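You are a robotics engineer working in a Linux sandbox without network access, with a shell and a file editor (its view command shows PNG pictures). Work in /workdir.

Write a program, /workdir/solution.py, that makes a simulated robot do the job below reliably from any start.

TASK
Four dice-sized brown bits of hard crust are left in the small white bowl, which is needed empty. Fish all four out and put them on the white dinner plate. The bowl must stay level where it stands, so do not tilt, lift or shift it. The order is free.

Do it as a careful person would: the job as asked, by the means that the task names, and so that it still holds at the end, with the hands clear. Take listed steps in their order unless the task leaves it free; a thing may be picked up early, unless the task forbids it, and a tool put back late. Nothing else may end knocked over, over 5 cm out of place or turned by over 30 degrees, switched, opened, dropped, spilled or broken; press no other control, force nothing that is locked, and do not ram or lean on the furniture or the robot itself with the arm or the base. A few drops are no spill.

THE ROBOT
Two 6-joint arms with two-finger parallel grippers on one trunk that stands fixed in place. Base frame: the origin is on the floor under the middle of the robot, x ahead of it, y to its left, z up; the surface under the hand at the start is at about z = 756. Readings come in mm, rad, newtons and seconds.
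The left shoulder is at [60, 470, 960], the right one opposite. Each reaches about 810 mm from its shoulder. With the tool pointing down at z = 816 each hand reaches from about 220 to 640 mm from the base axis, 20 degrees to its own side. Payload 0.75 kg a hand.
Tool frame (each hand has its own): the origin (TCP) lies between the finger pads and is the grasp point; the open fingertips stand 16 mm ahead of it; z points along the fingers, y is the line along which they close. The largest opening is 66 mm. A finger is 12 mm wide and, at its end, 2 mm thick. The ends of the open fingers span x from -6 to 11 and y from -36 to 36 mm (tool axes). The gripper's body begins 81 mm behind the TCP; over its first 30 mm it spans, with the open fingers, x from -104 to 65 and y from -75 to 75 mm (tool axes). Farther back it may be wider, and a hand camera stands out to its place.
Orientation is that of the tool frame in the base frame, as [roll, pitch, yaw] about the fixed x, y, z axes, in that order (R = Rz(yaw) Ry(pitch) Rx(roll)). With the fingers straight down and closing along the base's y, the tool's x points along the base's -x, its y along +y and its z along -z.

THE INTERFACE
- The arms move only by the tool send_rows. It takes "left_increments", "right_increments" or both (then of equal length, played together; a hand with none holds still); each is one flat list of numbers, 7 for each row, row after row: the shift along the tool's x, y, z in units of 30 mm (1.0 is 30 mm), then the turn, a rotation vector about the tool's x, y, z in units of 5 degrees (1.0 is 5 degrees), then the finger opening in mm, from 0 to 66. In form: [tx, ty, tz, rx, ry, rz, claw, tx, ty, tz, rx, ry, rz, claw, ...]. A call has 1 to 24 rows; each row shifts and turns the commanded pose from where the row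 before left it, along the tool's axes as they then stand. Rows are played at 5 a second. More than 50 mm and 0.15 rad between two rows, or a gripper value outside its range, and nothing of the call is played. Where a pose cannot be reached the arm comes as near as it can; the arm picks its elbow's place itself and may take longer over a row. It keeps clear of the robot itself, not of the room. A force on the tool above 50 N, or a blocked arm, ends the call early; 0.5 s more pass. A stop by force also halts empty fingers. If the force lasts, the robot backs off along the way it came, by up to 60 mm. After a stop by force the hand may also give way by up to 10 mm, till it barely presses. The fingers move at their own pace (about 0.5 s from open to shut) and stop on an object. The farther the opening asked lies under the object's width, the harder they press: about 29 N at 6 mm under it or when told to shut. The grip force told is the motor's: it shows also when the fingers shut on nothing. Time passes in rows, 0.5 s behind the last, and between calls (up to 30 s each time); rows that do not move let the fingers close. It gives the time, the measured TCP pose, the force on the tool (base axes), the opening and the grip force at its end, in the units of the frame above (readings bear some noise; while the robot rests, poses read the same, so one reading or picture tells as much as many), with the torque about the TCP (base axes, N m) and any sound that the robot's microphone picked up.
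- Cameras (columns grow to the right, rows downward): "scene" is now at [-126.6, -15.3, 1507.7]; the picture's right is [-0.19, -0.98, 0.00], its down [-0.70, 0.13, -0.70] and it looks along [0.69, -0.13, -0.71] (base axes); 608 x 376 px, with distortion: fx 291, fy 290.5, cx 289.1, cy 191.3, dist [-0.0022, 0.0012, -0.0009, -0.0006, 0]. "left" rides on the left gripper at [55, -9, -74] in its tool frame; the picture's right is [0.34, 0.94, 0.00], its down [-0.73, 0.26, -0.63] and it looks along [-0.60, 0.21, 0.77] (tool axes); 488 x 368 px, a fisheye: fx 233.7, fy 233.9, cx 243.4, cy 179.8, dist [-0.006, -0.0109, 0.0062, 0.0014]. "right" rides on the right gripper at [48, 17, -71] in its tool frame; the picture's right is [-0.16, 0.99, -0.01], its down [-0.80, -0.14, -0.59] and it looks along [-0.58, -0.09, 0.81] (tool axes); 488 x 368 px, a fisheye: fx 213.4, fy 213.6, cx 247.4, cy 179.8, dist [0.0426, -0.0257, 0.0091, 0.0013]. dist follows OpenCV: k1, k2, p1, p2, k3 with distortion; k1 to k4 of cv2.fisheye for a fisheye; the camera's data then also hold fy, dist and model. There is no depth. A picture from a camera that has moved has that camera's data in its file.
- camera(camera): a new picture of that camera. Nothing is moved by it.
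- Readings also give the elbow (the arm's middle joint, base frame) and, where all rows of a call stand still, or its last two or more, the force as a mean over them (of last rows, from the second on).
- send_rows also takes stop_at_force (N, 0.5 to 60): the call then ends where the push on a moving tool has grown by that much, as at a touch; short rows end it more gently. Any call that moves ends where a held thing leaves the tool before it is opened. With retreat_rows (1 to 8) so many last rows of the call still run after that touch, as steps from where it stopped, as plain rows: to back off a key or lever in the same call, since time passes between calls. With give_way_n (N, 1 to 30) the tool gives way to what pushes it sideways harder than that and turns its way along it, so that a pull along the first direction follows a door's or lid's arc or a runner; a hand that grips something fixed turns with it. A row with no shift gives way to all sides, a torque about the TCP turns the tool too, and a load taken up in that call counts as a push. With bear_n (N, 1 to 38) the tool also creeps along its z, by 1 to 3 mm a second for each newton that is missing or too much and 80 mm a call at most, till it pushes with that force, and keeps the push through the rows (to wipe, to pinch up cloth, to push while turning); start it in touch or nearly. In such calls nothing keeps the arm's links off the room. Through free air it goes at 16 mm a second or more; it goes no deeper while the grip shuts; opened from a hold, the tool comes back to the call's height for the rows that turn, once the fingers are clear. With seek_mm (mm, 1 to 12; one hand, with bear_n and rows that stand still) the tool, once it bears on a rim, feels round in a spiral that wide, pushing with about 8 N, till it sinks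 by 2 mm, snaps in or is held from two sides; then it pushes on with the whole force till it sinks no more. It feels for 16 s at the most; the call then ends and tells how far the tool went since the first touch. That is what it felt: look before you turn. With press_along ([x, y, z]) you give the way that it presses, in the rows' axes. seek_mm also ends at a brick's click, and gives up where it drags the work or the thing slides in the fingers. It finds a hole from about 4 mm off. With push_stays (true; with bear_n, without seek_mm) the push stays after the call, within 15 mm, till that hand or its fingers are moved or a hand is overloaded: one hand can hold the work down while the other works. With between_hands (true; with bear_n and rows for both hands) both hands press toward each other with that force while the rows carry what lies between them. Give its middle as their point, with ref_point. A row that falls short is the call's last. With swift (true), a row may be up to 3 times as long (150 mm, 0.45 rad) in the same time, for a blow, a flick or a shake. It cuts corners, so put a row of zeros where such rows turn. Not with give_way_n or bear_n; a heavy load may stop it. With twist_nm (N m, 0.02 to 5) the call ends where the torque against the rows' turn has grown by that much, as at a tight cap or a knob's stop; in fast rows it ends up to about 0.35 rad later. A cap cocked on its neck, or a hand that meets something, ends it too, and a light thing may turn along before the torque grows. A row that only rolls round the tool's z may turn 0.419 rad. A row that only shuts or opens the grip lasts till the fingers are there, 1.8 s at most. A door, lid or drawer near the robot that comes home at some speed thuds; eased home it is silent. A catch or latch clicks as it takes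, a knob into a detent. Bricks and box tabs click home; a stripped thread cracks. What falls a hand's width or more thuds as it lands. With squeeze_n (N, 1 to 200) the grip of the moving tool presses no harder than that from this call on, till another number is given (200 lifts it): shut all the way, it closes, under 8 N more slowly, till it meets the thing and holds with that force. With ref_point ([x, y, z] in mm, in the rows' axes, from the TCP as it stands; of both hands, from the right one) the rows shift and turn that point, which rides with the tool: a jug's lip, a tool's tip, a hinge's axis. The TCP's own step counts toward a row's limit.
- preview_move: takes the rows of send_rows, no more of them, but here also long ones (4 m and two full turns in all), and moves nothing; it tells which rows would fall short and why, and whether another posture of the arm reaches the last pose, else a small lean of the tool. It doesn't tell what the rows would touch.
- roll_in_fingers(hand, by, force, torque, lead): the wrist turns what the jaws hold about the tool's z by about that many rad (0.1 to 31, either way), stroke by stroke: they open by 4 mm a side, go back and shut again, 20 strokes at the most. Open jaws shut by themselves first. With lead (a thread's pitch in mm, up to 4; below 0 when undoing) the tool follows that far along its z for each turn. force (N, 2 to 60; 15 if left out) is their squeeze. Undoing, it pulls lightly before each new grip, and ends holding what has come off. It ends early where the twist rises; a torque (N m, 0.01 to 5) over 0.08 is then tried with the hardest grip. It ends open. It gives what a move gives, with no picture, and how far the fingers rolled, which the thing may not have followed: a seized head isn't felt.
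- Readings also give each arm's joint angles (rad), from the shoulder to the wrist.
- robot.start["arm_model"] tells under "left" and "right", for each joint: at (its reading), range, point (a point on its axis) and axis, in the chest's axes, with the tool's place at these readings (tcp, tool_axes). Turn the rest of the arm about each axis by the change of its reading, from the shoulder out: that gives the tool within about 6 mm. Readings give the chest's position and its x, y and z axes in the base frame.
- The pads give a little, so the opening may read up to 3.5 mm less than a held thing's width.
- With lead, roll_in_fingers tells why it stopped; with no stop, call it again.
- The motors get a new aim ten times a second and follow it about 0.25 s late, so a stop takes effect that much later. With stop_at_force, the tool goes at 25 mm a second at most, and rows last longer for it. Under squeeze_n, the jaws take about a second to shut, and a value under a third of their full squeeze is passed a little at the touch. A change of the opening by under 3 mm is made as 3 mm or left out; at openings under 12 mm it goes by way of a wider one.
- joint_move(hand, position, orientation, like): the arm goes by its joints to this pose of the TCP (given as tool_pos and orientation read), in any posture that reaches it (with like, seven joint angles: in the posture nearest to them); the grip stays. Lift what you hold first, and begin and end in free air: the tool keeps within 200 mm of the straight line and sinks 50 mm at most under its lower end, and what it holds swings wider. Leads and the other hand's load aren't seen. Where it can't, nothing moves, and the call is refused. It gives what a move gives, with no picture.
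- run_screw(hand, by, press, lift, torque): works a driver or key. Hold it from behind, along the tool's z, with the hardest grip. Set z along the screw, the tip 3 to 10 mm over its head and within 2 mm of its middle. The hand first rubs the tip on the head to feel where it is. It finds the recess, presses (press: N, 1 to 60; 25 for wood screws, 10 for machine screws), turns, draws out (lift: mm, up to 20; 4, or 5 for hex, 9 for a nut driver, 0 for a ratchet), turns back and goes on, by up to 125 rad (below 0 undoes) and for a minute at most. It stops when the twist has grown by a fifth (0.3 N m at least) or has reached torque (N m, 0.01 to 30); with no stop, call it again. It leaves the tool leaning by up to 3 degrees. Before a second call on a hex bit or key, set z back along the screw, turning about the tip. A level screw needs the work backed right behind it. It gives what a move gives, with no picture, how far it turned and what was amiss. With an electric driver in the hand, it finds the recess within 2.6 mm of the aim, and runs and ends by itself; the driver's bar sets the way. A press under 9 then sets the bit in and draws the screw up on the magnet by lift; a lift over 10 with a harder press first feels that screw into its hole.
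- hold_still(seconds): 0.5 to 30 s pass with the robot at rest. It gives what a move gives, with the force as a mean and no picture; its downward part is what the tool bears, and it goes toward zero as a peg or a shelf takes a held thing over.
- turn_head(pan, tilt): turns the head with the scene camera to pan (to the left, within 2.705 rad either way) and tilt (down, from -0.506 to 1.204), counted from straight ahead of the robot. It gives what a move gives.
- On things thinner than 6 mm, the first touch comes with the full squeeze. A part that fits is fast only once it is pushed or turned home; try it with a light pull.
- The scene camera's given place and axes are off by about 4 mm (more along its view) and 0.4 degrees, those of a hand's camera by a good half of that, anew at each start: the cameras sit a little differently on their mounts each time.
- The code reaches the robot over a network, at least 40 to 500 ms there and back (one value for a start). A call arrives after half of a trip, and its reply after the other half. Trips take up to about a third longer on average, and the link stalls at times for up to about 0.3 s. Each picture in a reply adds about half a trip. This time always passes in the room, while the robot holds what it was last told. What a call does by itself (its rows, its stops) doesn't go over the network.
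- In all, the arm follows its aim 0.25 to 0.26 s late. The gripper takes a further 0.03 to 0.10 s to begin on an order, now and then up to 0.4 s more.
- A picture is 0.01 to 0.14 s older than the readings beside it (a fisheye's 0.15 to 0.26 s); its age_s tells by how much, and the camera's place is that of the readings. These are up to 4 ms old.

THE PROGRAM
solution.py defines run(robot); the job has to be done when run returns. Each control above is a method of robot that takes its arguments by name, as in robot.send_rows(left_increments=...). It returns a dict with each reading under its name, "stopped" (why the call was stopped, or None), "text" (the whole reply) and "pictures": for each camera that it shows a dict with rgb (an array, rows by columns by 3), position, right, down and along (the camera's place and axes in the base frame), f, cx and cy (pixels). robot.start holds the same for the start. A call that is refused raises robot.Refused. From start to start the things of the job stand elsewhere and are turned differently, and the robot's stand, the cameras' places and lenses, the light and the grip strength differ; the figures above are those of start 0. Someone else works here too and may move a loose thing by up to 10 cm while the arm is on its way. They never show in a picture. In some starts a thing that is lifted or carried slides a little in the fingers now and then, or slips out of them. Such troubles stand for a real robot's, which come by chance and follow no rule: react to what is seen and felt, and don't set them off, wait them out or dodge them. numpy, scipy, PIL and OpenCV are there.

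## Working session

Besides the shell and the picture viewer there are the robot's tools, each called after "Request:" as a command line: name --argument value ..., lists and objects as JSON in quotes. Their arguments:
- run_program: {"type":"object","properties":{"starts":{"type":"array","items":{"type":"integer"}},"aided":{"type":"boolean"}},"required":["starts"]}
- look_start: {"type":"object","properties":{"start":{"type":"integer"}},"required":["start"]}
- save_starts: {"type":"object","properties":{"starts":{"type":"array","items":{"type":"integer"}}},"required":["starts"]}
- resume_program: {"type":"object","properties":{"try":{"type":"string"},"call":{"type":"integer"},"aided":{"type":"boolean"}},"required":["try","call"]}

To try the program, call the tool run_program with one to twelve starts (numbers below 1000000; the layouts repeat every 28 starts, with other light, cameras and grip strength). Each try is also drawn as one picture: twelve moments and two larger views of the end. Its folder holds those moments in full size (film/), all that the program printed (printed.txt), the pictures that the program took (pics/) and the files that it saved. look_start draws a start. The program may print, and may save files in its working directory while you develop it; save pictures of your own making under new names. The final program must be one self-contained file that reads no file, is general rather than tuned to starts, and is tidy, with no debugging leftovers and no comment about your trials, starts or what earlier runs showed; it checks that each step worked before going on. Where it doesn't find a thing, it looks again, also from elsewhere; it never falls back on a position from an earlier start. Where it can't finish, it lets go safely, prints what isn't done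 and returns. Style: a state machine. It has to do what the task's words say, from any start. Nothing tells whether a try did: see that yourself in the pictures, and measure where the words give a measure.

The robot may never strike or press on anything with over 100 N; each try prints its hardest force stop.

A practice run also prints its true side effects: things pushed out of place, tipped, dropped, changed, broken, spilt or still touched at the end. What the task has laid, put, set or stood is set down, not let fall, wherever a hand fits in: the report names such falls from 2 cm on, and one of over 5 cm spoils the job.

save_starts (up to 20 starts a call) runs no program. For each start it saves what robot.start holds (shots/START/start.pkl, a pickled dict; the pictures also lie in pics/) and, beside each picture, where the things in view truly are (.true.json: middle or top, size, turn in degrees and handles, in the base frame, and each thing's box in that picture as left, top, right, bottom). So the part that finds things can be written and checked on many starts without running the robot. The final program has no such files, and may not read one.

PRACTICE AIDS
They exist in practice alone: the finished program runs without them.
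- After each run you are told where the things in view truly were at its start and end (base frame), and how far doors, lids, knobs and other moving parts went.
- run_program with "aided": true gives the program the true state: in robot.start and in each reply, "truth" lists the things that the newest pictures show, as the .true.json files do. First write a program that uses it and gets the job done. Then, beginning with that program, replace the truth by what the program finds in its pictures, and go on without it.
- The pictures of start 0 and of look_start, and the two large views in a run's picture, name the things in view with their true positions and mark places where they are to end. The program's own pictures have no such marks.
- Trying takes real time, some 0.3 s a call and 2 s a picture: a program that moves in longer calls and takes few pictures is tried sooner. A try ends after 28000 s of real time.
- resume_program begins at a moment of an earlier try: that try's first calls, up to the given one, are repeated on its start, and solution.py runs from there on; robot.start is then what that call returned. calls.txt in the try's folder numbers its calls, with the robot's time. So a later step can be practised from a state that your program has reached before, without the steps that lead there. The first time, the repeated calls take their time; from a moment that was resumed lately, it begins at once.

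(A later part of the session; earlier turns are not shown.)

```bash
cd /workdir && cat src/d_arm.py src/e_plan.py
```

```text
# ---------------------------------------------------------------- the arm

class Interrupted(Exception):
    """A move ended early or could not be made."""


class Kinematics:
    """The arm's links, at first as the robot describes them."""

    def __init__(self, start, side):
        model = start["arm_model"][side]
        chest, chest_axes = np.array(start["chest position"]), np.array(start["chest axes"])
        self.zero = np.array(model["at"])[JOINTS]
        self.limits = np.array(model["range"])[JOINTS]
        self.points = np.array(model["point"])[JOINTS] @ chest_axes + chest
        self.directions = np.array(model["axis"])[JOINTS] @ chest_axes
        self.directions /= length(self.directions)[:, None]
        self.axes = Rotation.from_matrix((np.array(model["tool_axes"]) @ chest_axes).T).as_matrix()
        self.tip = np.array(model["tcp"]) @ chest_axes + chest + self.axes @ TIP
        stretched, points, _ = self.chain(np.array([0, 0, LEAST_ELBOW_BEND, 0, 0, 0]))
        self.shoulder = at_height(points[0, :2], points[1, 2])
        self.reach = length(points[4] - self.shoulder)
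        self.hand_length = length(stretched.tip - points[4])

    def chain(self, joints):
        rotation, shift, points, directions = np.eye(3), np.zeros(3), [], []
        steps = turn(self.directions * (joints - self.zero)[:, None])
        for point, direction, step in zip(self.points, self.directions, steps):
            points.append(rotation @ point + shift)
            directions.append(rotation @ direction)
            shift = shift + rotation @ (point - step @ point)
            rotation = rotation @ step
        return Pose(rotation @ self.tip + shift, rotation @ self.axes), np.array(points), np.array(directions)

    def solve(self, goal, joints):
        """Joint angles for a pose, near the given ones."""
        for _ in range(40):
            pose, points, directions = self.chain(joints)
            error = np.r_[goal.tip - pose.tip, turn_vector(goal.axes @ pose.axes.T)]
            jacobian = np.c_[np.cross(directions, pose.tip - points), directions].T
            change = np.linalg.lstsq(jacobian, error, rcond=None)[0]
            size = np.abs(change).max()
            if size < 1e-5:
                return joints
            joints = np.clip(joints + change * min(1, 0.4 / size), *self.limits.T)
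        raise Interrupted("out of reach")

    def levers(self, joints):
        """How far the fingertips move for a turn of each joint."""
        pose, points, directions = self.chain(joints)
        return np.cross(directions, pose.tip - points)

    def correct(self, joints, tilt):
        """Shifts the joints' zeros so that the hand leans by tilt more about its fingertips at these readings."""
        pose = self.chain(joints)[0]
        self.zero[:5] -= (self.solve(Pose(pose.tip, leaning(tilt) @ pose.axes), joints) - joints)[:5]

    def outward(self, xy):
        return bearing(xy - self.shoulder[:2])

    def overreach(self, pose):
        wrist = pose.tip - self.hand_length * pose.axes[..., 2]
        return length(wrist - self.shoulder) - self.reach

    def within_reach(self, pose, ahead=0.0):
        """The pose leant toward the shoulder as far as the arm's length asks, about a point ahead of the tips."""
        pivot, inward = pose.tip + ahead * pose.axes[:, 2], -unit(self.outward(pose.xy))
        for _ in range(16):
            excess = min(self.overreach(pose) / (self.hand_length + ahead), 0.1)
            if excess < 0.001:
                break
            axes = leaning(excess * inward) @ pose.axes
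            pose = Pose(pivot - ahead * axes[:, 2], axes)
        return pose

    def upright(self, xy, z, heading, ahead=0.0):
        outward = self.outward(xy)
        heading = outward + np.clip(wrap(heading - outward), -MOST_ROLL, MOST_ROLL)
        return self.within_reach(Pose(at_height(xy, z), pointing_down(heading)), ahead)

    def roll(self, pose):
        return wrap(pose.heading - self.outward(pose.xy))

    def line(self, start, goal, parts):
        """Poses on the straight way, turning the way round that keeps the wrist off its stop."""
        first, last = (np.r_[pose.tip, self.roll(pose), pose.lean] for pose in (start, goal))
        way = first + np.outer(parts, last - first)
        return Pose(way[:, :3], pointing_down(self.outward(way[:, :2]) + way[:, 3], way[:, 4:]))


class Friction:
    """Where the joints come to rest: at aim + lag turning forward, at aim + lag + play turning back.

    Both figures are refined from the readings by a small Kalman filter for each joint.
    """

    def __init__(self, model):
        self.model = model
        self.figures = np.array([[-3.3, 6.6], [-6, 43], [-11, 17], [-3, 6], [-3, 12], [-2.5, 5]]) / 1000
        spread = np.array([[3, 2], [6, 8], [7, 5], [3, 2], [4, 3], [3, 2]]) / 1000
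        self.doubt = np.array([np.diag(row ** 2) for row in spread])

    def weights(self, joints, direction):
        wrist = self.model.chain(joints)[1][4]
        load = np.ones(6)
        load[SHOULDER] = 0.15 + 0.85 * length(wrist[:2] - self.model.shoulder[:2]) / 520
        return np.c_[np.ones(6), load * (1 - direction) / 2]

    def lag(self, joints, direction):
        return (self.weights(joints, direction) * self.figures).sum(1)

    def learn(self, joints, direction, surprise):
        weights = self.weights(joints, direction)
        for i in np.flatnonzero(direction):
            self.doubt[i] += np.diag([0.4 * JITTER[i], 0.2 * JITTER[i]]) ** 2
            link = self.doubt[i] @ weights[i]
            variance = weights[i] @ link + JITTER[i] ** 2
            limit = 3 * np.sqrt(variance)
            self.figures[i] += link / variance * np.clip(surprise[i], -limit, limit)
            self.doubt[i] -= np.outer(link, link) / variance


@dataclass
class Shot:
    """A hand camera's picture with the readings that go with it."""
    picture: dict
    joints: np.ndarray
    opening: float


class Arm:
    """One arm with its gripper and camera. told is the arm as the robot takes it to be, model as it is."""

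    def __init__(self, robot, side):
        self.robot, self.side = robot, side
        self.told, self.model = Kinematics(robot.start, side), Kinematics(robot.start, side)
        self.model.limits[ELBOW, 0] = LEAST_ELBOW_BEND / 2
        self.friction = Friction(self.told)
        self.joints, self.opening, self.grip_force = self.read(robot.start)
        self.aim, self.aim_lost = self.joints.copy(), np.zeros(6, bool)
        self.direction = np.zeros(6)
        self.pressed = 0.0
        self.claw = WIDE_OPEN
        self.camera_shift, self.evidence = np.zeros(3), 0.0

    def read(self, reply):
        axes = Rotation.from_euler("xyz", reply[f"{self.side}_orientation"]).as_matrix()
        pose = Pose(np.array(reply[f"{self.side}_tool_pos"]) + axes @ TIP, axes)
        joints = self.told.solve(pose, np.array(reply[f"{self.side}_joint angles"])[JOINTS])
        return joints, reply[f"{self.side}_opening"], reply[f"{self.side}_grip_force"]

    @property
    def pose(self):
        return self.model.chain(self.joints)[0]

    @property
    def pinching(self):
        return self.claw == PINCH

    @property
    def holding(self):
        return self.pinching and self.opening > PINCH + 1 and self.grip_force > 1

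    def shoot(self):
        """Takes a picture; where the fingers show in it tells how the camera sits on its mount."""
        shot = Shot(self.robot.camera(camera=self.side)["pictures"][self.side], self.joints, self.opening)
        if not self.pinching:
            view, told, shifts = View(shot.picture), self.told.chain(self.joints)[0], disc(np.zeros(2), 20, 1.0)
            self.evidence += np.maximum(finger_evidence(view, told, self.opening, shifts), 0) ** 2
            across = view.axes[:, :2] @ shifts[np.argmax(self.evidence)]
            self.camera_shift = -view.pixel_size(told.tip) * across @ told.axes
        return shot

    def develop(self, shot):
        view, told, pose = View(shot.picture), self.told.chain(shot.joints)[0], self.model.chain(shot.joints)[0]
        view.position = pose.tip + pose.axes @ ((view.position - told.tip) @ told.axes + self.camera_shift)
        view.axes = pose.axes @ told.axes.T @ view.axes
        view.hidden = cv2.dilate(np.maximum(view.hidden, finger_mask(view, pose, shot.opening)), round_kernel(3))
        return view

    def look(self):
        return self.develop(self.shoot())

    def play(self, aims, rest=0, **options):
        rows, last = [], self.told.chain(self.aim)[0]
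        for aim in aims:
            first, goal = last, self.told.chain(aim)[0]
            parts = int(max(length(goal.tip - first.tip) / 45, first.angle_to(goal) / 0.145)) + 1
            for part in range(1, parts + 1):
                pose = first.toward(goal, part / parts)
                shift = last.axes.T @ (pose.tip - last.tip - (pose.axes - last.axes) @ TIP)
                rows.append([*shift / 30, *np.degrees(turn_vector(last.axes.T @ pose.axes)) / 5, self.claw])
                last = pose
            self.aim = aim.copy()
        rows += [[0] * 6 + [self.claw]] * rest
        for first in range(0, len(rows), 24):
            numbers = [float(value) for row in rows[first:first + 24] for value in row]
            try:
                reply = self.robot.send_rows(**{f"{self.side}_increments": numbers}, **options)
                self.joints, self.opening, self.grip_force = self.read(reply)
                trouble = reply["stopped"] or next((key for key in reply if "out of reach" in key), None)
            except self.robot.Refused as refusal:
                trouble = f"refused: {refusal}"
            if trouble:
                self.aim, self.aim_lost[:], self.direction[:] = self.joints.copy(), True, 0
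                raise Interrupted(trouble)

    def follow(self, path, rest, free):
        """Runs through a list of joint angles; free says that nothing can be touched on the way."""
        direction, turned_at, lag, aims = np.zeros(6), self.joints, self.joints - self.aim, []
        for joints in path:
            moves = np.abs(joints - turned_at) > 0.4 * JITTER
            direction = np.where(moves, np.sign(joints - turned_at), direction)
            turned_at = np.where(moves, joints, turned_at)
            lag = np.where(direction != 0, self.friction.lag(joints, direction), lag)
            aims.append(joints - lag)
        self.play(aims, rest)
        self.direction = np.where(direction != 0, direction, self.direction)
        if free:
            surprise = self.joints - self.aim - self.friction.lag(self.joints, direction)
            found = self.aim_lost & (direction != 0)
            self.aim[found] += surprise[found]
            self.aim_lost &= ~found
            self.friction.learn(self.joints, direction * ~found, surprise)

    def move(self, goal, speed=120.0, rest=0, free=True, ceiling=None):
        """Goes straight to a pose; ceiling gives for each place the height to stay under."""
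        model, start, joints, path = self.model, self.pose, self.joints, []
        angle = np.hypot(model.roll(goal) - model.roll(start), 2 * length(goal.lean - start.lean))
        count = int(5 * max(length(goal.tip - start.tip) / speed, angle / 0.6)) + 1
        for pose in model.line(start, goal, (1 - np.cos(np.pi * np.arange(1, count + 1) / count)) / 2):
            pose = model.within_reach(pose.at(min(pose.z, ceiling(pose.xy))) if ceiling else pose)
            joints = model.solve(pose, joints)
            path.append(joints)
        self.follow(path, rest, free)

    def rise(self, z, speed=120.0):
        if self.pose.z < z - 5:
            self.move(self.model.within_reach(self.pose.at(z)), speed)

    def grip(self, opening, squeeze=200):
        self.claw = float(min(opening, WIDE_OPEN))
        self.play([], rest=1, squeeze_n=squeeze)

    def nudge(self, lift, strain, xy=None):
        """A small step: the shoulder lifts the fingertips, the wrist steers them to xy, the elbow rests.

        strain says how far the shoulder's friction is taken up: 1 is about to rise, -1 about to sink.
        """
        levers, change, direction = self.model.levers(self.joints), np.zeros(6), self.direction.copy()
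        change[SHOULDER] = lift / levers[SHOULDER, 2]
        direction[[SHOULDER, ELBOW]] = strain * np.sign(levers[SHOULDER, 2]), 0
        if xy is not None:
            miss = xy - self.pose.xy
            for joint, angle in zip(WRIST, np.linalg.lstsq(levers[WRIST, :2].T, miss, rcond=0.2)[0]):
                if abs(angle) > JITTER[joint]:
                    change[joint], direction[joint] = 0.7 * angle, np.sign(angle)
        slack = self.friction.lag(self.joints, self.direction) - self.friction.lag(self.joints, direction)
        self.direction = direction
        self.play([self.aim + change + slack])

    def creep_down(self, xy, lowest, floor=0.0):
        """Steps down over xy; True if the hand is held up for longer than the shoulder's friction explains."""
        levers = self.model.levers(self.joints)[:, 2]
        step = 1.4 * max(1, abs(levers[SHOULDER]) / 440) ** 2
        stalls, moving = 0, False
        self.nudge(0, -1, xy)
        while self.pose.z > lowest:
            before = self.joints
            self.nudge(-step, -1, None if stalls else xy)
            sunk = (levers * (before - self.joints))[[SHOULDER, ELBOW]].sum()
            stalls = 0 if sunk > 0.35 * step else stalls + 1
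            moving |= not stalls
            if stalls >= (2 if moving or self.pose.z < floor else 4):
                self.pressed = 2 * step
                return True
        return False

    def lift_off(self, height):
        """Lifts the fingertips off what they touch with the shoulder alone, so that they do not scrape."""
        z = self.pose.z
        self.nudge(self.pressed + height, 0.6)
        self.pressed = 0.0
        for _ in range(12):
            if self.pose.z > z + height:
                break
            self.nudge(1.2 + height / 2, 0.6)
        self.direction[SHOULDER] = np.sign(self.direction[SHOULDER])

    def skim(self, stroke):
        """Sweeps the fingertips along a floor. They rise a little all the way, so as not to jam what they push."""
        count, movers = int(length(stroke) / 4) + 1, [SHOULDER, *WRIST]
        step, change, aims = at_height(stroke, 0.1 * length(stroke)) / count, np.zeros(6), []
        for _ in range(count):
            change[movers] += np.linalg.lstsq(self.model.levers(self.joints + change)[movers].T, step, rcond=0.08)[0]
            aims.append(self.aim + change)
        self.play(aims)


# ---------------------------------------------------------------- planning

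def shortfall(value, wanted, scale):
    return (np.maximum(wanted - value, 0) / scale) ** 2


class Clutter:
    """Bulky things beyond the bowl that stay dark in all pictures. They are taken to be tall."""
    HALF, STEP = 660.0, 6.0

    def __init__(self, views, bowl, plate, table):
        self.centre, self.top = (bowl.xy + plate.xy) / 2, table + TALL
        xy, eye = grid(self.centre, self.HALF, self.STEP), views[0].position
        light = np.max([sample(view.light, view.project(at_height(xy, table)), 255) for view in views], axis=0)
        dark = light < 0.5 * np.percentile(light[length(xy - self.centre) < 250], 70)
        dark &= (length(xy - eye[:2]) > length(bowl.xy - eye[:2]) + 20) & ~bowl.holds(xy) & ~plate.holds(xy)
        bulky = ndimage.binary_opening(dark, round_kernel(5))
        bulky[0, 0] = True
        self.distance = ndimage.distance_transform_edt(~bulky) * self.STEP
        # A part that overhangs can only be where the camera does not see through to something light.
        scales = 1 - np.linspace(0.6, 1, 5) * TALL / (eye[2] - table)
        aloft = np.min([scale * self.beside(eye[:2] + (xy - eye[:2]) / scale) for scale in scales], axis=0)
        self.distance = np.clip(aloft, self.distance - OVERHANG, self.distance)
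        self.distance -= ndimage.distance_transform_edt(self.distance < 1) * self.STEP / 2

    def beside(self, xy):
        return sample(self.distance, (xy - self.centre + self.HALF) / self.STEP)

    def clearance(self, points):
        return np.where(points[..., 2] > self.top, np.inf, self.beside(points[..., :2])).min(-1)


@dataclass
class Plan:
    """How to get at a bit: the pose with a fingertip on the floor, and the opening to come down with.

    With a stroke, the shut fingers rake the bit that far; without, they pinch it.
    """
    bit: Bit
    floor: float
    pose: Pose
    width: float
    opening: float
    stroke: np.ndarray | None
    cost: float


class Planner:
    """Chooses poses in which the whole hand keeps clear of the dishes and the clutter."""

    def __init__(self, arm, bowl, plate, clutter):
        self.arm, self.bowl, self.plate, self.clutter = arm, bowl, plate, clutter
        self.attempts = []

    def room(self, poses, opening):
        fingers, palm = poses.place(finger_edges(opening)), poses.place(palm_edges())
        gaps = [palm[..., 2].min(-1) - self.plate.rim]
        for dish in (self.bowl, self.plate):
            gaps += [dish.clearance(fingers, dish.holds(poses.xy)[..., None]),
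                     dish.clearance(palm, False)]
        return np.min(gaps, axis=0)

    def headroom(self, poses):
        edges = palm_edges()[::2]
        return self.clutter.clearance(poses.place(np.concatenate([edges, edges - [0, 0, 45]])))

    def pose_cost(self, poses, headings, opening):
        model = self.arm.model
        room, headroom = self.room(poses, opening), self.headroom(poses)
        roll = wrap(headings - model.outward(poses.xy))
        cost = (shortfall(room, 6, 1.5) + shortfall(headroom, 45, 12) + 40 * (headroom < 18)
                + shortfall(-model.overreach(poses), 25, 20)
                + 0.25 * np.abs(roll - model.roll(self.arm.pose)))
        possible = (room > 1) & (headroom > -20) & (np.abs(roll) < MOST_ROLL) & (model.overreach(poses) < 1)
        return np.where(possible, cost, np.inf)

    def tried(self, bit, heading, raking):
        """What it costs to repeat an attempt that has left the bit at this place."""
        return sum(2 + 5 * np.cos(heading - plan.pose.heading) ** 2 for plan in self.attempts
                   if length(plan.bit.xy - bit.xy) < 14 and raking == (plan.stroke is not None))

    def choices(self, bit, others, heading, leans):
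        """Place, width, opening, stroke and the cost at each lean, for all that can be done at this heading."""
        frame = unit(heading + np.array([0, np.pi / 2]))
        xy, width = bit.between_fingers(frame)

        def crowding(middle, half):
            return sum(shortfall(np.max(np.abs((other.points[::7] - middle) @ frame.T) - half, axis=1).min(), 4, 2)
                       for other in others)

        askew = abs(wrap(2 * (heading - bit.direction))) / 2
        cost = (min((askew / 0.36) ** 2, 4.5 + ((np.pi / 2 - askew) / 0.28) ** 2) + self.tried(bit, heading, False)
                + (leans[:, 0] / (0.3 - 0.1 * askew)) ** 2 + (leans[:, 1] * (width + 9) / 1.6) ** 2)
        for spare in (13, 10, 7):
            opening = width + spare
            yield xy, width, opening, None, cost + shortfall(spare, 13, 4) + crowding(xy, [8, opening / 2 + 4])
        aside, inward = frame @ (self.bowl.xy - xy)
        if self.bowl.holds(xy) and abs(inward) > 16:
            push = np.sign(inward) * frame[1]
            cost = (RAKE_COST + (aside / 12) ** 2 + self.tried(bit, heading, True)
                    + (length(leans - [0, 0.25 * np.sign(inward)]) / 0.25) ** 2
                    + crowding(xy + inward * frame[1] / 2, [10, (abs(inward) + width) / 2]))
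            for gap in (5.5, 3.0, 0.5, -2.0, -4.5):
                yield xy - (width / 2 + gap) * push, width, 0.0, abs(inward) * push, cost + shortfall(gap, 5.5, 3)

    def plan(self, bit, others, floor, stay=False):
        """The best way to get at the bit, or None; stay asks for one near the hand's present turn."""
        leans, best, least = disc(np.zeros(2), 0.62, 0.05), None, MOST_COST
        for heading in self.arm.pose.heading + np.radians(np.arange(-15, 16, 5) if stay else np.arange(0, 360, 10)):
            axes = pointing_down(heading, leans @ unit(heading + np.array([0, np.pi / 2])))
            for xy, width, opening, stroke, cost in self.choices(bit, others, heading, leans):
                worth = cost < least
                if worth.any():
                    dip = (fingertips(opening) @ axes[worth, 2].T).min(0)
                    poses = Pose(at_height(xy + 0.9 * BIT_HEIGHT * axes[worth, :2, 2], floor - dip), axes[worth])
                    cost = cost[worth] + self.pose_cost(poses, heading, opening)
                    cost[self.arm.model.overreach(poses.at(floor + 28)) > 0] = np.inf
                    if cost.min() < least:
                        least = cost.min()
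                        best = Plan(bit, floor, poses[np.argmin(cost)], width, opening, stroke, least)
        return best

    def best_plan(self, bits, floor):
        plans = [self.plan(bit, [other for other in bits if other is not bit], floor) for bit in bits]
        return min(filter(None, plans), key=lambda plan: plan.cost, default=None)

    def route(self, goal, lowest):
        """The poses to pass on the way to the goal: round the clutter if that will do, else over it."""
        model, start = self.arm.model, self.arm.pose
        wanted = min(self.headroom(start), self.headroom(goal), 32) - 5
        across = unit(bearing(goal.xy - start.xy) + np.pi / 2)
        for z in np.linspace(lowest, self.clutter.top, 7):
            first, last = (model.within_reach(pose.at(max(z, pose.z))) for pose in (start, goal))
            detours = [[model.within_reach(Pose((first.tip + last.tip) / 2 + at_height(side * across, 0), last.axes))]
                       for side in (0, 35, -35, 70, -70)]
            for detour in [[]] + detours:
                way = [first, *detour, last]
                if all(self.headroom(model.line(*leg, np.linspace(0, 1, 24))).min() > wanted for leg in zip(way, way[1:])):
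                    return way[int(z < start.z + 8):-1] + [last] * int(z > goal.z + 8) + [goal]
        raise Interrupted("no clear way")

    def placing(self, taken):
        """A pose on the flat of the plate, away from the places that are taken; or None."""
        model, plate = self.arm.model, self.plate
        headings = self.arm.pose.heading + np.radians(np.arange(0, 360, 10))
        best, least = None, np.inf
        for xy in disc(plate.xy, 0.34 * plate.radius, 6.0):
            lean = model.upright(xy, plate.floor + 25, 0.0).lean
            poses = Pose(np.tile(at_height(xy, plate.floor), (len(headings), 1)), pointing_down(headings, lean))
            cost = (self.pose_cost(poses, headings, self.arm.opening) + (length(lean) / 0.3) ** 2
                    + ((length(xy - plate.xy) - 24) / 12) ** 2
                    + sum(shortfall(length(xy - other), 36, 4) for other in taken))
            if cost.min() < least:
                best, least = poses[np.argmin(cost)], cost.min()
        return best
```

```bash
cd /workdir && cat src/f_job.py dev.py
```

```text
# ---------------------------------------------------------------- the state machine

class State(Enum):
    LOCATE = auto()
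    SURVEY = auto()
    CHECK_BOWL = auto()
    APPROACH = auto()
    ALIGN = auto()
    RAKE = auto()
    DESCEND = auto()
    GRASP = auto()
    LIFT = auto()
    CARRY = auto()
    SET_DOWN = auto()
    CHECK_PLATE = auto()
    SEARCH = auto()
    RECOVER = auto()
    GIVE_UP = auto()
    WITHDRAW = auto()
    DONE = auto()


class Job:
    """Each state is the method of that name; it checks its own outcome and returns the next state."""
    MOST_VISITS = 24

    def __init__(self, robot):
        self.robot = robot
        self.arms = [Arm(robot, side) for side in ("left", "right")]
        self.bowl = Dish(None, BOWL_RADIUS, TABLE + BOWL_SHAPE * BOWL_RADIUS, TABLE + CHINA, 0.8)
        self.plate = Dish(None, PLATE_RADIUS, TABLE + PLATE_HEIGHT, TABLE + CHINA, 0.0)
        self.scenes = [View(robot.start["pictures"]["scene"])]
        self.planner = self.plan = self.close_up = self.spot = None
        self.in_bowl, self.on_plate, self.laid, self.slips = [], [], [], []
        self.vain_searches = 0
        self.visits = Counter()

    def run(self):
        state = State.LOCATE
        while state is not State.DONE:
            self.visits[state] += 1
            if self.visits[state] > self.MOST_VISITS:
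                state = State.GIVE_UP
            try:
                state = getattr(self, state.name.lower())()
            except Interrupted as trouble:
                print(f"{state.name} was interrupted: {trouble}")
                state = {State.GIVE_UP: State.WITHDRAW, State.WITHDRAW: State.DONE}.get(state, State.RECOVER)

    # ------------------------------------------------------------ helpers

    @property
    def table(self):
        return self.bowl.floor - CHINA

    @property
    def low(self):
        """The height at which the fingertips pass just over the bowl."""
        return self.bowl.rim + 22

    @property
    def high(self):
        """The height from which the hand camera takes in a whole dish."""
        return self.table + 175

    def ceiling(self, xy):
        """A bit is carried as low as the rims allow."""
        return np.interp(length(xy - self.bowl.xy) - self.bowl.radius, [28, 55], [self.low, self.plate.rim + 22])

    def scene(self):
        self.scenes.append(View(self.robot.camera(camera="scene")["pictures"]["scene"]))
        return self.scenes[-1]

    def sight_dishes(self, view):
        """Finds both dishes in a picture of the scene camera."""
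        centres = disc(np.zeros(2), 1300, 7.0)
        reach = np.min([length(centres - arm.model.shoulder[:2]) for arm in self.arms], axis=0)
        centres = centres[(reach < 780) & (centres[:, 0] > 150) & view.shows(view.project(at_height(centres, TABLE)))]
        bowl = find_dish(view, self.bowl, centres, 0.14)
        plate = bowl and find_dish(view, self.plate, centres[length(centres - bowl.xy) > 140], 0.12)
        if plate:
            self.bowl.xy, self.plate.xy = bowl.xy, plate.xy
        return bool(plate)

    def track(self, dish, view, resize=False):
        """Finds a dish again in a picture of the hand camera, also where it was moved."""
        found = find_dish(view, dish, disc(dish.xy, 130, 6.0), 0.2 if resize else 0.13)
        if found:
            dish.xy, dish.radius = found.xy, found.radius if resize else dish.radius
        return bool(found)

    def bits_round(self, view, xy, floor):
        """The bits in the bowl, or on the table round a place outside it; the nearest comes first."""
        bits = bits_in(view, self.bowl, floor) if self.bowl.holds(xy) else self.strays(view, xy, 50, floor)
        return sorted(bits, key=lambda bit: length(bit.xy - xy))

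    def strays(self, view, xy, radius, table):
        return [bit for bit in bits_on_table(view, xy, radius, table)
                if not (self.bowl.holds(bit.xy) or self.plate.holds(bit.xy))]

    def follow_bit(self, floor):
        """Shifts the plan to where the close-up shows its bit on a floor of that height; False if it is gone."""
        plan = self.plan
        bits = self.bits_round(self.close_up, plan.bit.xy, floor)
        if not bits or length(bits[0].xy - plan.bit.xy) > 7:
            return False
        plan.pose.tip += at_height(bits[0].xy - plan.bit.xy, floor - plan.floor)
        plan.bit, plan.floor = bits[0], floor
        return True

    def park(self, arm):
        side = np.sign(arm.model.shoulder[1])
        arm.rise(TABLE + TALL + 20)
        arm.move(arm.model.upright(arm.model.shoulder[:2] + [230, -120 * side], TABLE + TALL + 25, -0.4 * side))

    def travel(self, goal, lowest):
        for pose in self.planner.route(goal, lowest):
            self.arm.move(pose, 150, rest=int(pose is goal))

    def look_at(self, xy, swing=0.0):
        """A picture of that place from high above, after turning the hand by swing."""
        arm, heading = self.arm, self.arm.pose.heading + swing
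        if not arm.holding:
            arm.claw = WIDE_OPEN
        self.travel(arm.model.upright(xy + 5 * unit(heading), self.high, heading, self.high - self.table), self.low)
        return arm.look()

    def feel_floor(self, pose):
        """Comes down to a pose that should rest on a floor; gives how much higher it does."""
        self.arm.move(pose.at(pose.z + 9), 35, free=False)
        if not self.arm.creep_down(pose.xy, pose.z - 20):
            raise Interrupted("no floor was felt")
        return self.arm.pose.z - pose.z

    def lay(self, pose):
        """Lowers the held bit till it touches, lets go and rises."""
        arm = self.arm
        self.feel_floor(pose.at(pose.z + 3))
        arm.grip(arm.opening + 8)
        arm.lift_off(1)
        arm.rise(self.low, 60)

    def put_back(self):
        """Returns a held bit to the middle of the bowl."""
        arm = self.arm
        if arm.holding:
            self.track(self.bowl, self.look_at(self.bowl.xy))
            self.travel(arm.model.upright(self.bowl.xy, self.low, arm.pose.heading), self.low)
            self.lay(arm.pose.at(self.bowl.floor))

    def calibrate(self, shots):
        """Finds the hand's tilt and the rim's height at which two shots from different heights agree."""
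        arm = self.arm
        for _ in range(5):
            views = [arm.develop(shot) for shot in shots]
            far, near = (find_dish(view, self.bowl, disc(self.bowl.xy, 50, 5.0), 0.2) for view in views)
            if not (far and near):
                return False
            over_far, over_near = (view.position[2] - self.bowl.rim for view in views)
            lower = (near.radius - far.radius) / (far.radius / over_far - near.radius / over_near)
            arm.model.correct(shots[1].joints, 0.8 * (far.xy - near.xy) / (over_far - over_near))
            self.bowl.xy, self.bowl.radius = near.xy, near.radius * (1 + lower / over_near)
            self.bowl.rim -= lower
        self.bowl.floor = self.plate.floor = self.bowl.rim - BOWL_SHAPE * self.bowl.radius + CHINA
        self.plate.rim = self.table + PLATE_HEIGHT
        return np.abs(arm.model.zero - arm.told.zero).max() < 0.3 and abs(self.table - TABLE) < 35

    # ------------------------------------------------------------ states

    def locate(self):
        self.put_back()
        if self.sight_dishes(self.scene()):
            return State.SURVEY
        for arm in self.arms:
            self.park(arm)
        pan, tilt = self.robot.start["head pan, tilt"]
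        for direction in (pan, 0.0, 0.8, -0.8):
            self.robot.turn_head(pan=direction, tilt=tilt)
            if self.sight_dishes(self.scene()):
                return State.SURVEY
        return State.GIVE_UP

    def survey(self):
        arm, idle = sorted(self.arms, key=lambda arm: length(arm.model.shoulder[:2] - self.plate.xy))
        self.arm, top = arm, TABLE + TALL + 10
        self.park(idle)
        self.scene()
        arm.grip(0)
        arm.rise(top)
        arm.move(arm.model.upright(self.bowl.xy, top, arm.model.outward(self.bowl.xy)), rest=1)
        self.scene()
        far = arm.shoot()
        if not self.track(self.bowl, arm.develop(far), resize=True):
            return State.LOCATE
        arm.grip(WIDE_OPEN)
        arm.move(Pose(at_height(self.bowl.xy - 15 * unit(arm.pose.heading), self.low + 20), arm.pose.axes), rest=1)
        self.scene()
        if not self.calibrate([far, arm.shoot()]):
            return State.LOCATE
        self.planner = Planner(arm, self.bowl, self.plate, Clutter(self.scenes, self.bowl, self.plate, self.table))
        return State.CHECK_BOWL

    def check_bowl(self):
        view = self.look_at(self.bowl.xy)
        if not self.track(self.bowl, view):
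            return State.LOCATE
        if length(self.bowl.xy - self.arm.pose.xy) > 50 + self.arm.model.hand_length * length(self.arm.pose.lean):
            return State.CHECK_BOWL
        self.in_bowl = bits_in(view, self.bowl, self.bowl.floor)
        if not self.in_bowl:
            return State.CHECK_PLATE
        self.plan = self.planner.best_plan(self.in_bowl, self.bowl.floor)
        return State.APPROACH if self.plan else State.SEARCH

    def approach(self):
        plan, before = self.plan, self.bowl.xy
        inside = self.bowl.holds(plan.bit.xy)
        self.travel(self.arm.model.within_reach(plan.pose.at(self.low)), self.arm.pose.z - 30)
        view = self.arm.look()
        if inside and (not self.track(self.bowl, view) or length(self.bowl.xy - before) > 25):
            return State.CHECK_BOWL
        expected = plan.bit.xy + self.bowl.xy - before
        bits = self.bits_round(view, expected, plan.floor)
        if not bits or length(bits[0].xy - expected) > 18:
            return State.CHECK_BOWL
        closer = self.planner.plan(bits[0], bits[1:], plan.floor, stay=True)
        if closer and closer.cost < plan.cost + 5:
            self.plan = closer
            return State.ALIGN
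        self.plan = self.planner.plan(bits[0], bits[1:], plan.floor)
        return State.APPROACH if self.plan else State.CHECK_BOWL

    def align(self):
        arm, plan = self.arm, self.plan
        arm.grip(plan.opening)
        arm.move(arm.model.within_reach(plan.pose.at(self.low - 10)), 50)
        arm.move(plan.pose.at(plan.pose.z + 26), 50, rest=1)
        self.close_up = arm.look()
        if not self.follow_bit(plan.floor):
            return State.RECOVER
        return State.DESCEND if plan.stroke is None else State.RAKE

    def rake(self):
        """Draws a bit that lies badly toward the middle of the bowl; the next look tells how far it went."""
        self.planner.attempts.append(self.plan)
        self.feel_floor(self.plan.pose)
        self.arm.lift_off(0.6)
        self.arm.skim(self.plan.stroke)
        self.arm.rise(self.low, 60)
        return State.CHECK_BOWL

    def descend(self):
        """Feels the floor, narrows the fingers just over it, so as not to drag the bowl, and touches again."""
        arm, plan = self.arm, self.plan
        self.follow_bit(plan.floor + self.feel_floor(plan.pose))
        floor = arm.pose.z
        for xy in (plan.pose.xy, None, None):
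            if arm.pose.z < floor + 0.7:
                arm.lift_off(0.9)
                arm.nudge(0, 0, xy)
        for spare in (0, 4):
            arm.grip(max(plan.width + 1.5, NARROW) + spare)
            if not arm.creep_down(None, floor - 12, floor + 0.4):
                return State.RECOVER
            if arm.pose.z < floor + 1.2:
                break
        return State.GRASP

    def grasp(self):
        self.arm.grip(PINCH, SQUEEZE)
        return State.LIFT if self.arm.holding else State.RECOVER

    def lift(self):
        """Tries the hold close over the floor, and draws the bit away from the wall before raising it."""
        arm, plan = self.arm, self.plan
        arm.lift_off(2.5)
        if not arm.holding:
            return State.RECOVER
        if self.bowl.holds(plan.bit.xy):
            arm.move(arm.pose.at(plan.pose.z + 10), 25, free=False)
            middle = arm.model.upright(self.bowl.xy, plan.pose.z + 15, arm.pose.heading)
            if self.planner.headroom(middle) > 25:
                arm.move(arm.pose.toward(middle, 0.7), 25, rest=4, free=False)
        if not arm.holding:
            return State.RECOVER
        arm.rise(self.low, 50)
        if not arm.holding:
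            return State.RECOVER
        if self.bowl.holds(plan.bit.xy):
            self.bowl.floor = self.plate.floor = (self.bowl.floor + plan.floor) / 2
        return State.CARRY

    def carry(self):
        arm, before = self.arm, self.plate.xy
        self.spot = self.planner.placing([before + place for place in self.on_plate + self.laid])
        if self.spot is None:
            return State.LOCATE
        way = self.planner.route(arm.model.within_reach(self.spot.at(self.low)), self.low)
        level = max(pose.z for pose in [arm.pose, *way]) < self.low + 12 and self.bowl.holds(arm.pose.xy)
        for pose in way:
            arm.move(pose, 110, rest=1, ceiling=self.ceiling if level else None)
        if not arm.holding:
            return State.RECOVER
        if not self.track(self.plate, arm.look()) or length(self.plate.xy - before) > 25:
            return State.CHECK_PLATE
        self.spot.tip[:2] += self.plate.xy - before
        return State.SET_DOWN

    def set_down(self):
        arm, spot = self.arm, self.spot
        spot = arm.model.within_reach(spot.at(spot.z + 28)).at(spot.z)
        arm.move(spot.at(spot.z + 28), 60, rest=1)
        if has_moved(arm.look(), self.plate):
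            return State.CHECK_PLATE
        self.laid.append(spot.xy - self.plate.xy)
        self.lay(spot)
        return State.CHECK_PLATE

    def check_plate(self):
        view = self.look_at(self.plate.xy)
        if not self.track(self.plate, view):
            return State.LOCATE
        self.on_plate = [bit.xy - self.plate.xy for bit in bits_in(view, self.plate, self.plate.floor)]
        if self.arm.holding:
            return State.CARRY
        if self.in_bowl:
            return State.CHECK_BOWL
        return State.WITHDRAW if len(self.on_plate) >= BITS else State.SEARCH

    def search(self):
        """Looks over the table for a bit that fell, each time from another side; then at the dishes again."""
        if self.vain_searches == 4:
            return State.GIVE_UP
        for index, xy in enumerate([*self.slips, (self.bowl.xy + self.plate.xy) / 2]):
            view = self.look_at(xy, 0.0 if index else 1.7)
            self.plan = self.planner.best_plan(self.strays(view, xy, 140, self.table), self.table)
            if self.plan:
                return State.APPROACH
        self.vain_searches += 1
        return State.CHECK_BOWL

    def recover(self):
        """Lets go of what is still near the floor, and takes the hand up clear of the dishes."""
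        arm = self.arm
        if self.plan:
            self.planner.attempts.append(self.plan)
            if arm.pinching and arm.pose.z < self.plan.floor + 18:
                arm.grip(max(self.plan.width + 4, NARROW))
            elif arm.pinching and not arm.holding:
                self.slips.append(arm.pose.xy)
        arm.rise(max(arm.pose.z + 10, self.low), 60)
        if not self.planner:
            return State.LOCATE
        return State.CARRY if arm.holding else State.CHECK_BOWL

    def give_up(self):
        print(f"Not done: {len(self.on_plate)} of the {BITS} bits were last seen on the plate, "
              f"{len(self.in_bowl)} in the bowl." if self.planner else "Not done: the dishes were not found.")
        self.put_back()
        return State.WITHDRAW

    def withdraw(self):
        self.arm.rise(self.high)
        return State.DONE


def run(robot):
    Job(robot).run()


# ---- development wrapper
import pickle, time, copy
Job.search=lambda s: State.GIVE_UP
np.set_printoptions(suppress=True,linewidth=250,precision=1)
class Spy:
    def __init__(s,robot): s.r=robot; s.start=robot.start; s.Refused=robot.Refused; s.last=robot.start; s.LOG=[]; s.J=[]; s.state='-'; s.f=open('trace.txt','w'); s.job=None
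    def say(s,*a): print('%6.1f'%s.last['clock'],*a,file=s.f,flush=True)
    def __getattr__(s,n): return getattr(s.r,n)
    def send_rows(s,**k):
        s.last=s.r.send_rows(**k); r=s.last
        extra={k:v for k,v in r.items() if 'sound' in k or 'heard' in k or 'micro' in k}
        if r['stopped'] or extra: s.say('   !!',r['stopped'],extra)
        return r
    def camera(s,camera):
        r=s.r.camera(camera=camera); j=s.job; a=j.arm
        s.LOG.append(dict(tag=s.state,cam=camera,h=a.side,pic=r['pictures'][camera],truth=r.get('truth'),r=s.last,zero=a.model.zero.copy(),shift=a.camera_shift.copy(),bowl=copy.deepcopy(vars(j.bowl)),plate=copy.deepcopy(vars(j.plate))))
        s.say('   pic',len(s.LOG)-1,camera); return r
def run(robot):
    spy=Spy(robot)
    def wrapm(cls,name,after):
        f=getattr(cls,name)
        def g(self,*a,**k):
            out=f(self,*a,**k); after(self,out,*a,**k); return out
        setattr(cls,name,g)
    def P(p): return f'{p.tip} h{np.degrees(p.heading):.0f} l{np.degrees(unit(p.heading+np.array([0,np.pi/2]))@p.lean)}'
    for st in State:
        if hasattr(Job,st.name.lower()):
            def mk(f,st):
                def g(self): spy.state=st.name; spy.say(st.name); return f(self)
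                return g
            setattr(Job,st.name.lower(),mk(getattr(Job,st.name.lower()),st))
    wrapm(Arm,'move',lambda s,o,g,*a,**k: spy.say('   move',P(g),'err',s.pose.tip-g.tip,'F',spy.last[s.side+'_force'],'o',s.opening))
    def pl(s,o,aims,rest=0,**k):
        import sys
        n=sys._getframe(2).f_code.co_name
        if n=='nudge': n=sys._getframe(3).f_code.co_name
        spy.J.append((s.side,n,s.aim.copy(),s.joints.copy(),len(aims),rest))
        T=spy.last.get('truth') or []; C=[t for t in T if 'crumb' in t['name']]; c=min(C,key=lambda t:length(s.pose.tip-t['centre']),default=None)
        if n!='follow' and (len(aims) or rest): spy.say('     ',n,s.pose.tip,spy.last[s.side+'_force'],c and (np.int32(c['centre']).tolist(),c['yaw'],c['tilt'],int(c['size'][0])),[t['centre'][:2] for t in T if t['name']=='small bowl'],'o',s.opening,spy.last[s.side+'_grip_force'])
    wrapm(Arm,'play',pl)
    wrapm(Job,'calibrate',lambda s,o,*a: spy.say('   calib',o,np.degrees(s.arm.told.zero-s.arm.model.zero),s.arm.camera_shift,s.bowl.xy,'R %.1f rim %.1f floor %.1f'%(s.bowl.radius,s.bowl.rim,s.bowl.floor)))
    wrapm(Job,'feel_floor',lambda s,o,*a,**k: spy.say('   felt',o and round(o,1)))
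    wrapm(Planner,'plan',lambda s,g,b,*a,**k: spy.say('   plan',b.xy,g and f'{P(g.pose)} o{g.opening:.0f} a{np.degrees(abs(wrap(2*(g.pose.heading-b.direction)))/2):.0f} room {s.room(g.pose,g.opening):.1f} head {s.headroom(g.pose):.0f} ${g.cost:.1f}'))
    def tt(n): return [t for t in (spy.last.get('truth') or []) if n in t['name']]
    S={}
    def B(): return next((np.array(t['centre'][:2]) for t in tt('small bowl')),None)
    def note(m):
        if 'm' in S:
            b=B()
            if b is not None and S['b'] is not None and length(b-S['b'])>0: m+='(%.0f)'%length(b-S['b'])
            S['m']+=m; S['b']=b if b is not None else S['b']
    def crumb(p): return min(tt('crumb'),key=lambda t:length(p.tip-t['centre']),default=None)
    def ff(s,o,p):
        a=s.arm; e=unit(p.heading+np.array([0,np.pi/2]))@(a.pose.xy-p.xy); note(f" f{o:+.0f} e{e[0]:.0f},{e[1]:.0f}")
    wrapm(Job,'feel_floor',ff)
    def dz(s): return f"{s.pose.z-S.get('z',0):+.1f}"
    def gp(s,o,opening,*a):
        import sys
        c=crumb(s.pose)
        note(f" >{dz(s)} o{s.opening}"+(f" g{s.grip_force:.0f}" if s.grip_force>.6 else '')+(f" t{c['tilt']}" if c and c['tilt']>2 else ''))
    wrapm(Arm,'grip',gp)
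    wrapm(Arm,'lift_off',lambda s,o,h: note(f" ^{dz(s)}"+(f" o{s.opening} g{s.grip_force:.0f}" if s.pinching else '')))
    def nd(s,o,*a):
        import sys
        if sys._getframe(2).f_code.co_name=='skim': note(f" {s.pose.z-S['z']:.0f}")
    wrapm(Arm,'nudge',nd)
    wrapm(Arm,'skim',lambda s,o,k: crumb(s.pose) and B() is not None and note(f" z{dz(s)} F{spy.last[s.side+'_force'][2]:.0f} r{length(crumb(s.pose)['centre'][:2]-B()):.0f}"))
    def cd(s,o,*a):
        if 'z' in S: note(f" v{dz(s)}")
        if 'm' in S: S['z']=s.pose.z
    wrapm(Arm,'creep_down',cd)
    def flush(out):
        if 'm' in S: note(f" ={spy.job.arm.opening}"); spy.say(S['m'],{State.CARRY:'ok',State.CHECK_BOWL:'raked'}.get(out,'FAIL'),'B%.0f'%length(S['b']-S['b0']) if S['b0'] is not None else ''); S.clear()
    od,og=Job.descend,Job.grasp
    ork=Job.rake
    def d2(self):
        p=self.plan.pose; c=crumb(p); l=np.degrees(unit(p.heading+np.array([0,np.pi/2]))@p.lean); out=None
        m=f"G {spy.last['clock']:.0f}s l{l[0]:.0f},{l[1]:.0f} w{self.plan.width:.0f}/{self.plan.opening:.0f} R{self.planner.room(p,self.plan.opening):.0f}"
        if c: m+=f" c{int(c['size'][0])}x{int(c['size'][1])} a{np.degrees(wrap(2*(p.heading-np.radians(c['yaw'])))/2):.0f}"
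        m+=f" r{length(self.plan.bit.xy-self.bowl.xy):.0f} ${self.plan.cost:.0f}"
        S.update(m=m,b=B(),b0=B())
        try: out=(od if self.plan.stroke is None else ork)(self); return out
        finally:
            if out is not State.GRASP: flush(out)
    def mk2(f):
        def g(self):
            out=None
            try: out=f(self); return out
            finally:
                if out is not State.LIFT: flush(out)
        return g
    Job.rake=d2
    Job.descend,Job.grasp,Job.lift=d2,mk2(og),mk2(Job.lift)
    G=globals(); fd,fb=find_dish,find_bits
    def fd2(v,d,*a,**k):
        o=fd(v,d,*a,**k); spy.say('   dish',o and f'{o.xy} R{o.radius:.1f} q{o.quality:.2f}'); return o
    def fb2(*a,**k):
        o=fb(*a,**k); spy.say('   bits',*[f'{b.xy}:{len(b.points)//4}' for b in o]); return o
    G['find_dish'],G['find_bits']=fd2,fb2
    try:
        spy.job=Job(spy); spy.job.run()
        bb=[t['centre'][:2] for l in spy.LOG for t in l['truth'] or [] if t['name']=='small bowl']
        print(' '.join(f'{k.name[:4]}{v}' for k,v in spy.job.visits.items() if k.name in('LOCATE','APPROACH','RAKE','GRASP','SET_DOWN','SEARCH')),'bowl %.0f'%length(np.subtract(bb[-1],bb[0])) if bb else '')
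    finally:
        pickle.dump(dict(start=robot.start,log=spy.LOG,J=spy.J),open('log.pkl','wb'))
```

```bash
cd /workdir && cat t_cal.py lib.py t_rim.py gs.sh brief.sh seg.sh ed.py; ls; ls runs 2>/dev/null | tail -8
```

```text
from lib import *
for run in sys.argv[1:]:
    D=log(run); L=D['log']; j=Job(FakeRobot(D['start'])); a=j.arm=[x for x in j.arms if x.side==L[5]['h']][0]; a.camera_shift=L[6]['shift']
    j.bowl=Dish(**L[5]['bowl']); ok=j.calibrate([Shot(L[i]['pic'],*a.read(L[i]['r'])[:2]) for i in(3,5)]); o=[]
    for i,l in enumerate(L[:36]):
        if l['tag']=='APPROACH':
            v=a.develop(Shot(l['pic'],*a.read(l['r'])[:2])); f=find_dish(v,j.bowl,disc(j.bowl.xy,40,6.),.2); o.append(f and '%.0f/%.0f'%(f.radius,f.quality*10))
    print(run,ok,np.degrees(a.told.zero-a.model.zero)[:5],'R%.1f (%.1f)'%(j.bowl.radius,tr(L[5]['truth'],'small bowl')[0]['size'][0]/2),*o)
import sys,pickle,glob,time
from sheet import sheet
from cam import dots,Cam
from tools_common import load,truth
exec(''.join(open(f).read() for f in sorted(glob.glob('/workdir/src/*.py'))))
np.set_printoptions(suppress=True,linewidth=200,precision=1)
def log(run): return pickle.load(open(f'/workdir/runs/{run}/log.pkl','rb'))
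def tr(T,name): return [t for t in T if name in t['name']]
class FakeRobot:
    def __init__(s,st): s.start=st
def true_dishes(T):
    tb=tr(T,'small bowl')[0]; tp=tr(T,'dinner plate')[0]; z=tb['foot_top_z']
    return Dish(np.array(tb['centre'][:2]),tb['size'][0]/2,z[1],z[0]+4,.8),Dish(np.array(tp['centre'][:2]),tp['size'][0]/2,z[0]+24,z[0]+5,0)
def true_bit(t):
    g=grid([0,0],15,.5).reshape(-1,2); g=g[(abs(g[:,0])<t['size'][0]/2-1.2)&(abs(g[:,1])<t['size'][1]/2-1.2)]
    return Bit(g@unit(np.radians(t['yaw'])+np.array([0,np.pi/2]))+t['centre'][:2])
def view_of(D,i):
    l=D['log'][i]
    if l['cam']=='scene': return View(l['pic'])
    a=Arm(FakeRobot(D['start']),l['h']); a.camera_shift=l['shift']; q,o,_=a.read(l['r'])
    if 'zero' in l: a.model.zero=l['zero']
    else: a.model.correct(q,l['tilt']@unit(a.model.outward(a.model.chain(q)[0].xy)+np.array([0,np.pi/2])))
    return a.develop(Shot(l['pic'],q,o))
from lib import *
D=log(sys.argv[1]); ims=[]; lab=[]
for w in ([-.5,-.5,1],[-1,0.2,.8]):
  for i in map(int,sys.argv[2:]):
    l=D['log'][i]; v=view_of(D,i); b=Dish(**D['log'][max(i,6)]['bowl']); v.pale=v.colour@np.float32(w)
    if i<6: b=Dish(**l['bowl'])
    c=disc(b.xy,130,6.); sc=outline_score(v,b,c,b.radius); f=fit_dish(v,replace(b,xy=c[sc.argmax()]),True)
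    im=np.uint8(np.clip((v.pale+.5)*400,0,255))[...,None].repeat(3,2).copy()
    out,s,z=outline(v,f,f.xy,f.radius,60)
    for p in v.project(at_height(f.xy+out*(f.radius*s)[:,None],z)): cv2.circle(im,tuple(np.int32(p)),1,(255,0,0),-1)
    ims.append(im); lab.append(f'{i} s{sc.max():.2f} R{f.radius:.1f} q{f.quality:.2f}')
sheet(ims,len(ims)//2,'/tmp/s.png',lab)
#!/bin/bash
for d in runs/$1*; do echo $d; grep -h ' G ' $d/trace.txt | sed 's/^ *[0-9.]* G //'; done
#!/bin/bash
# compact trace: states and key events
sed 's/  */ /g; s/\[ /[/g; s/ \]/]/g' runs/$1/trace.txt | awk '
$2 ~ /^[A-Z_]+$/ {printf "%s%s", ($2=="CHECK_BOWL"||$2=="SEARCH"?"\n" $1 " ":" "), $2; next}
$2=="pic" {printf " p%s",$3; next}
$2=="dish" {printf " %s",$NF; next}
$2=="bits" {printf " n%d",gsub(/:/,":"); next}
$2=="felt" {printf " f%s",$3; next}
$2=="grip" {printf " o%s",$(NF-1); next}
$2=="!!"||$2=="calib" {$1=""; printf " <%s>",$0; next}
END{print ""}'
#!/bin/bash
awk -v a=$2 -v b=$3 '$1>=a && $1<=b' runs/$1/trace.txt | sed 's/  */ /g; s/\[ /[/g; s/ \]/]/g' | cut -c1-170
def sub(f,a,b):
    f='/workdir/'+f; s=open(f).read(); assert s.count(a)==1,(f,s.count(a),a); open(f,'w').write(s.replace(a,b))
def between(f,a,b,new):
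    f='/workdir/'+f; s=open(f).read(); assert s.count(a)==1,(f,a); i=s.index(a); j=s.index(b,i+1) if b else len(s); open(f,'w').write(s[:i]+new+s[j:])
armmodel.py
bowlmoves.py
brief.sh
cam.py
crumbs.py
dev.py
drift.py
e1.py
e2.py
e3.py
e4.py
ed.py
exp10.py
exp2.py
exp3.py
exp4.py
exp5.py
exp6.py
exp7.py
exp8.py
exp9.py
explib.py
gs.sh
jshow.py
kin.py
lib.py
old
pics
runs
seg.sh
segs.sh
sheet.py
shots
show.py
showbits.py
solution.py
src
start0
t_cal.py
t_cam.py
t_clut.py
t_corr.py
t_dbg.py
t_off.py
t_place.py
t_plan.py
t_pnp.py
t_pnp2.py
t_rim.py
t_rival.py
t_scene.py
t_tall.py
tools_common.py
024_start10
024_start5
024_start8
024_start9
025_start12
025_start13
025_start5
025_start8
```

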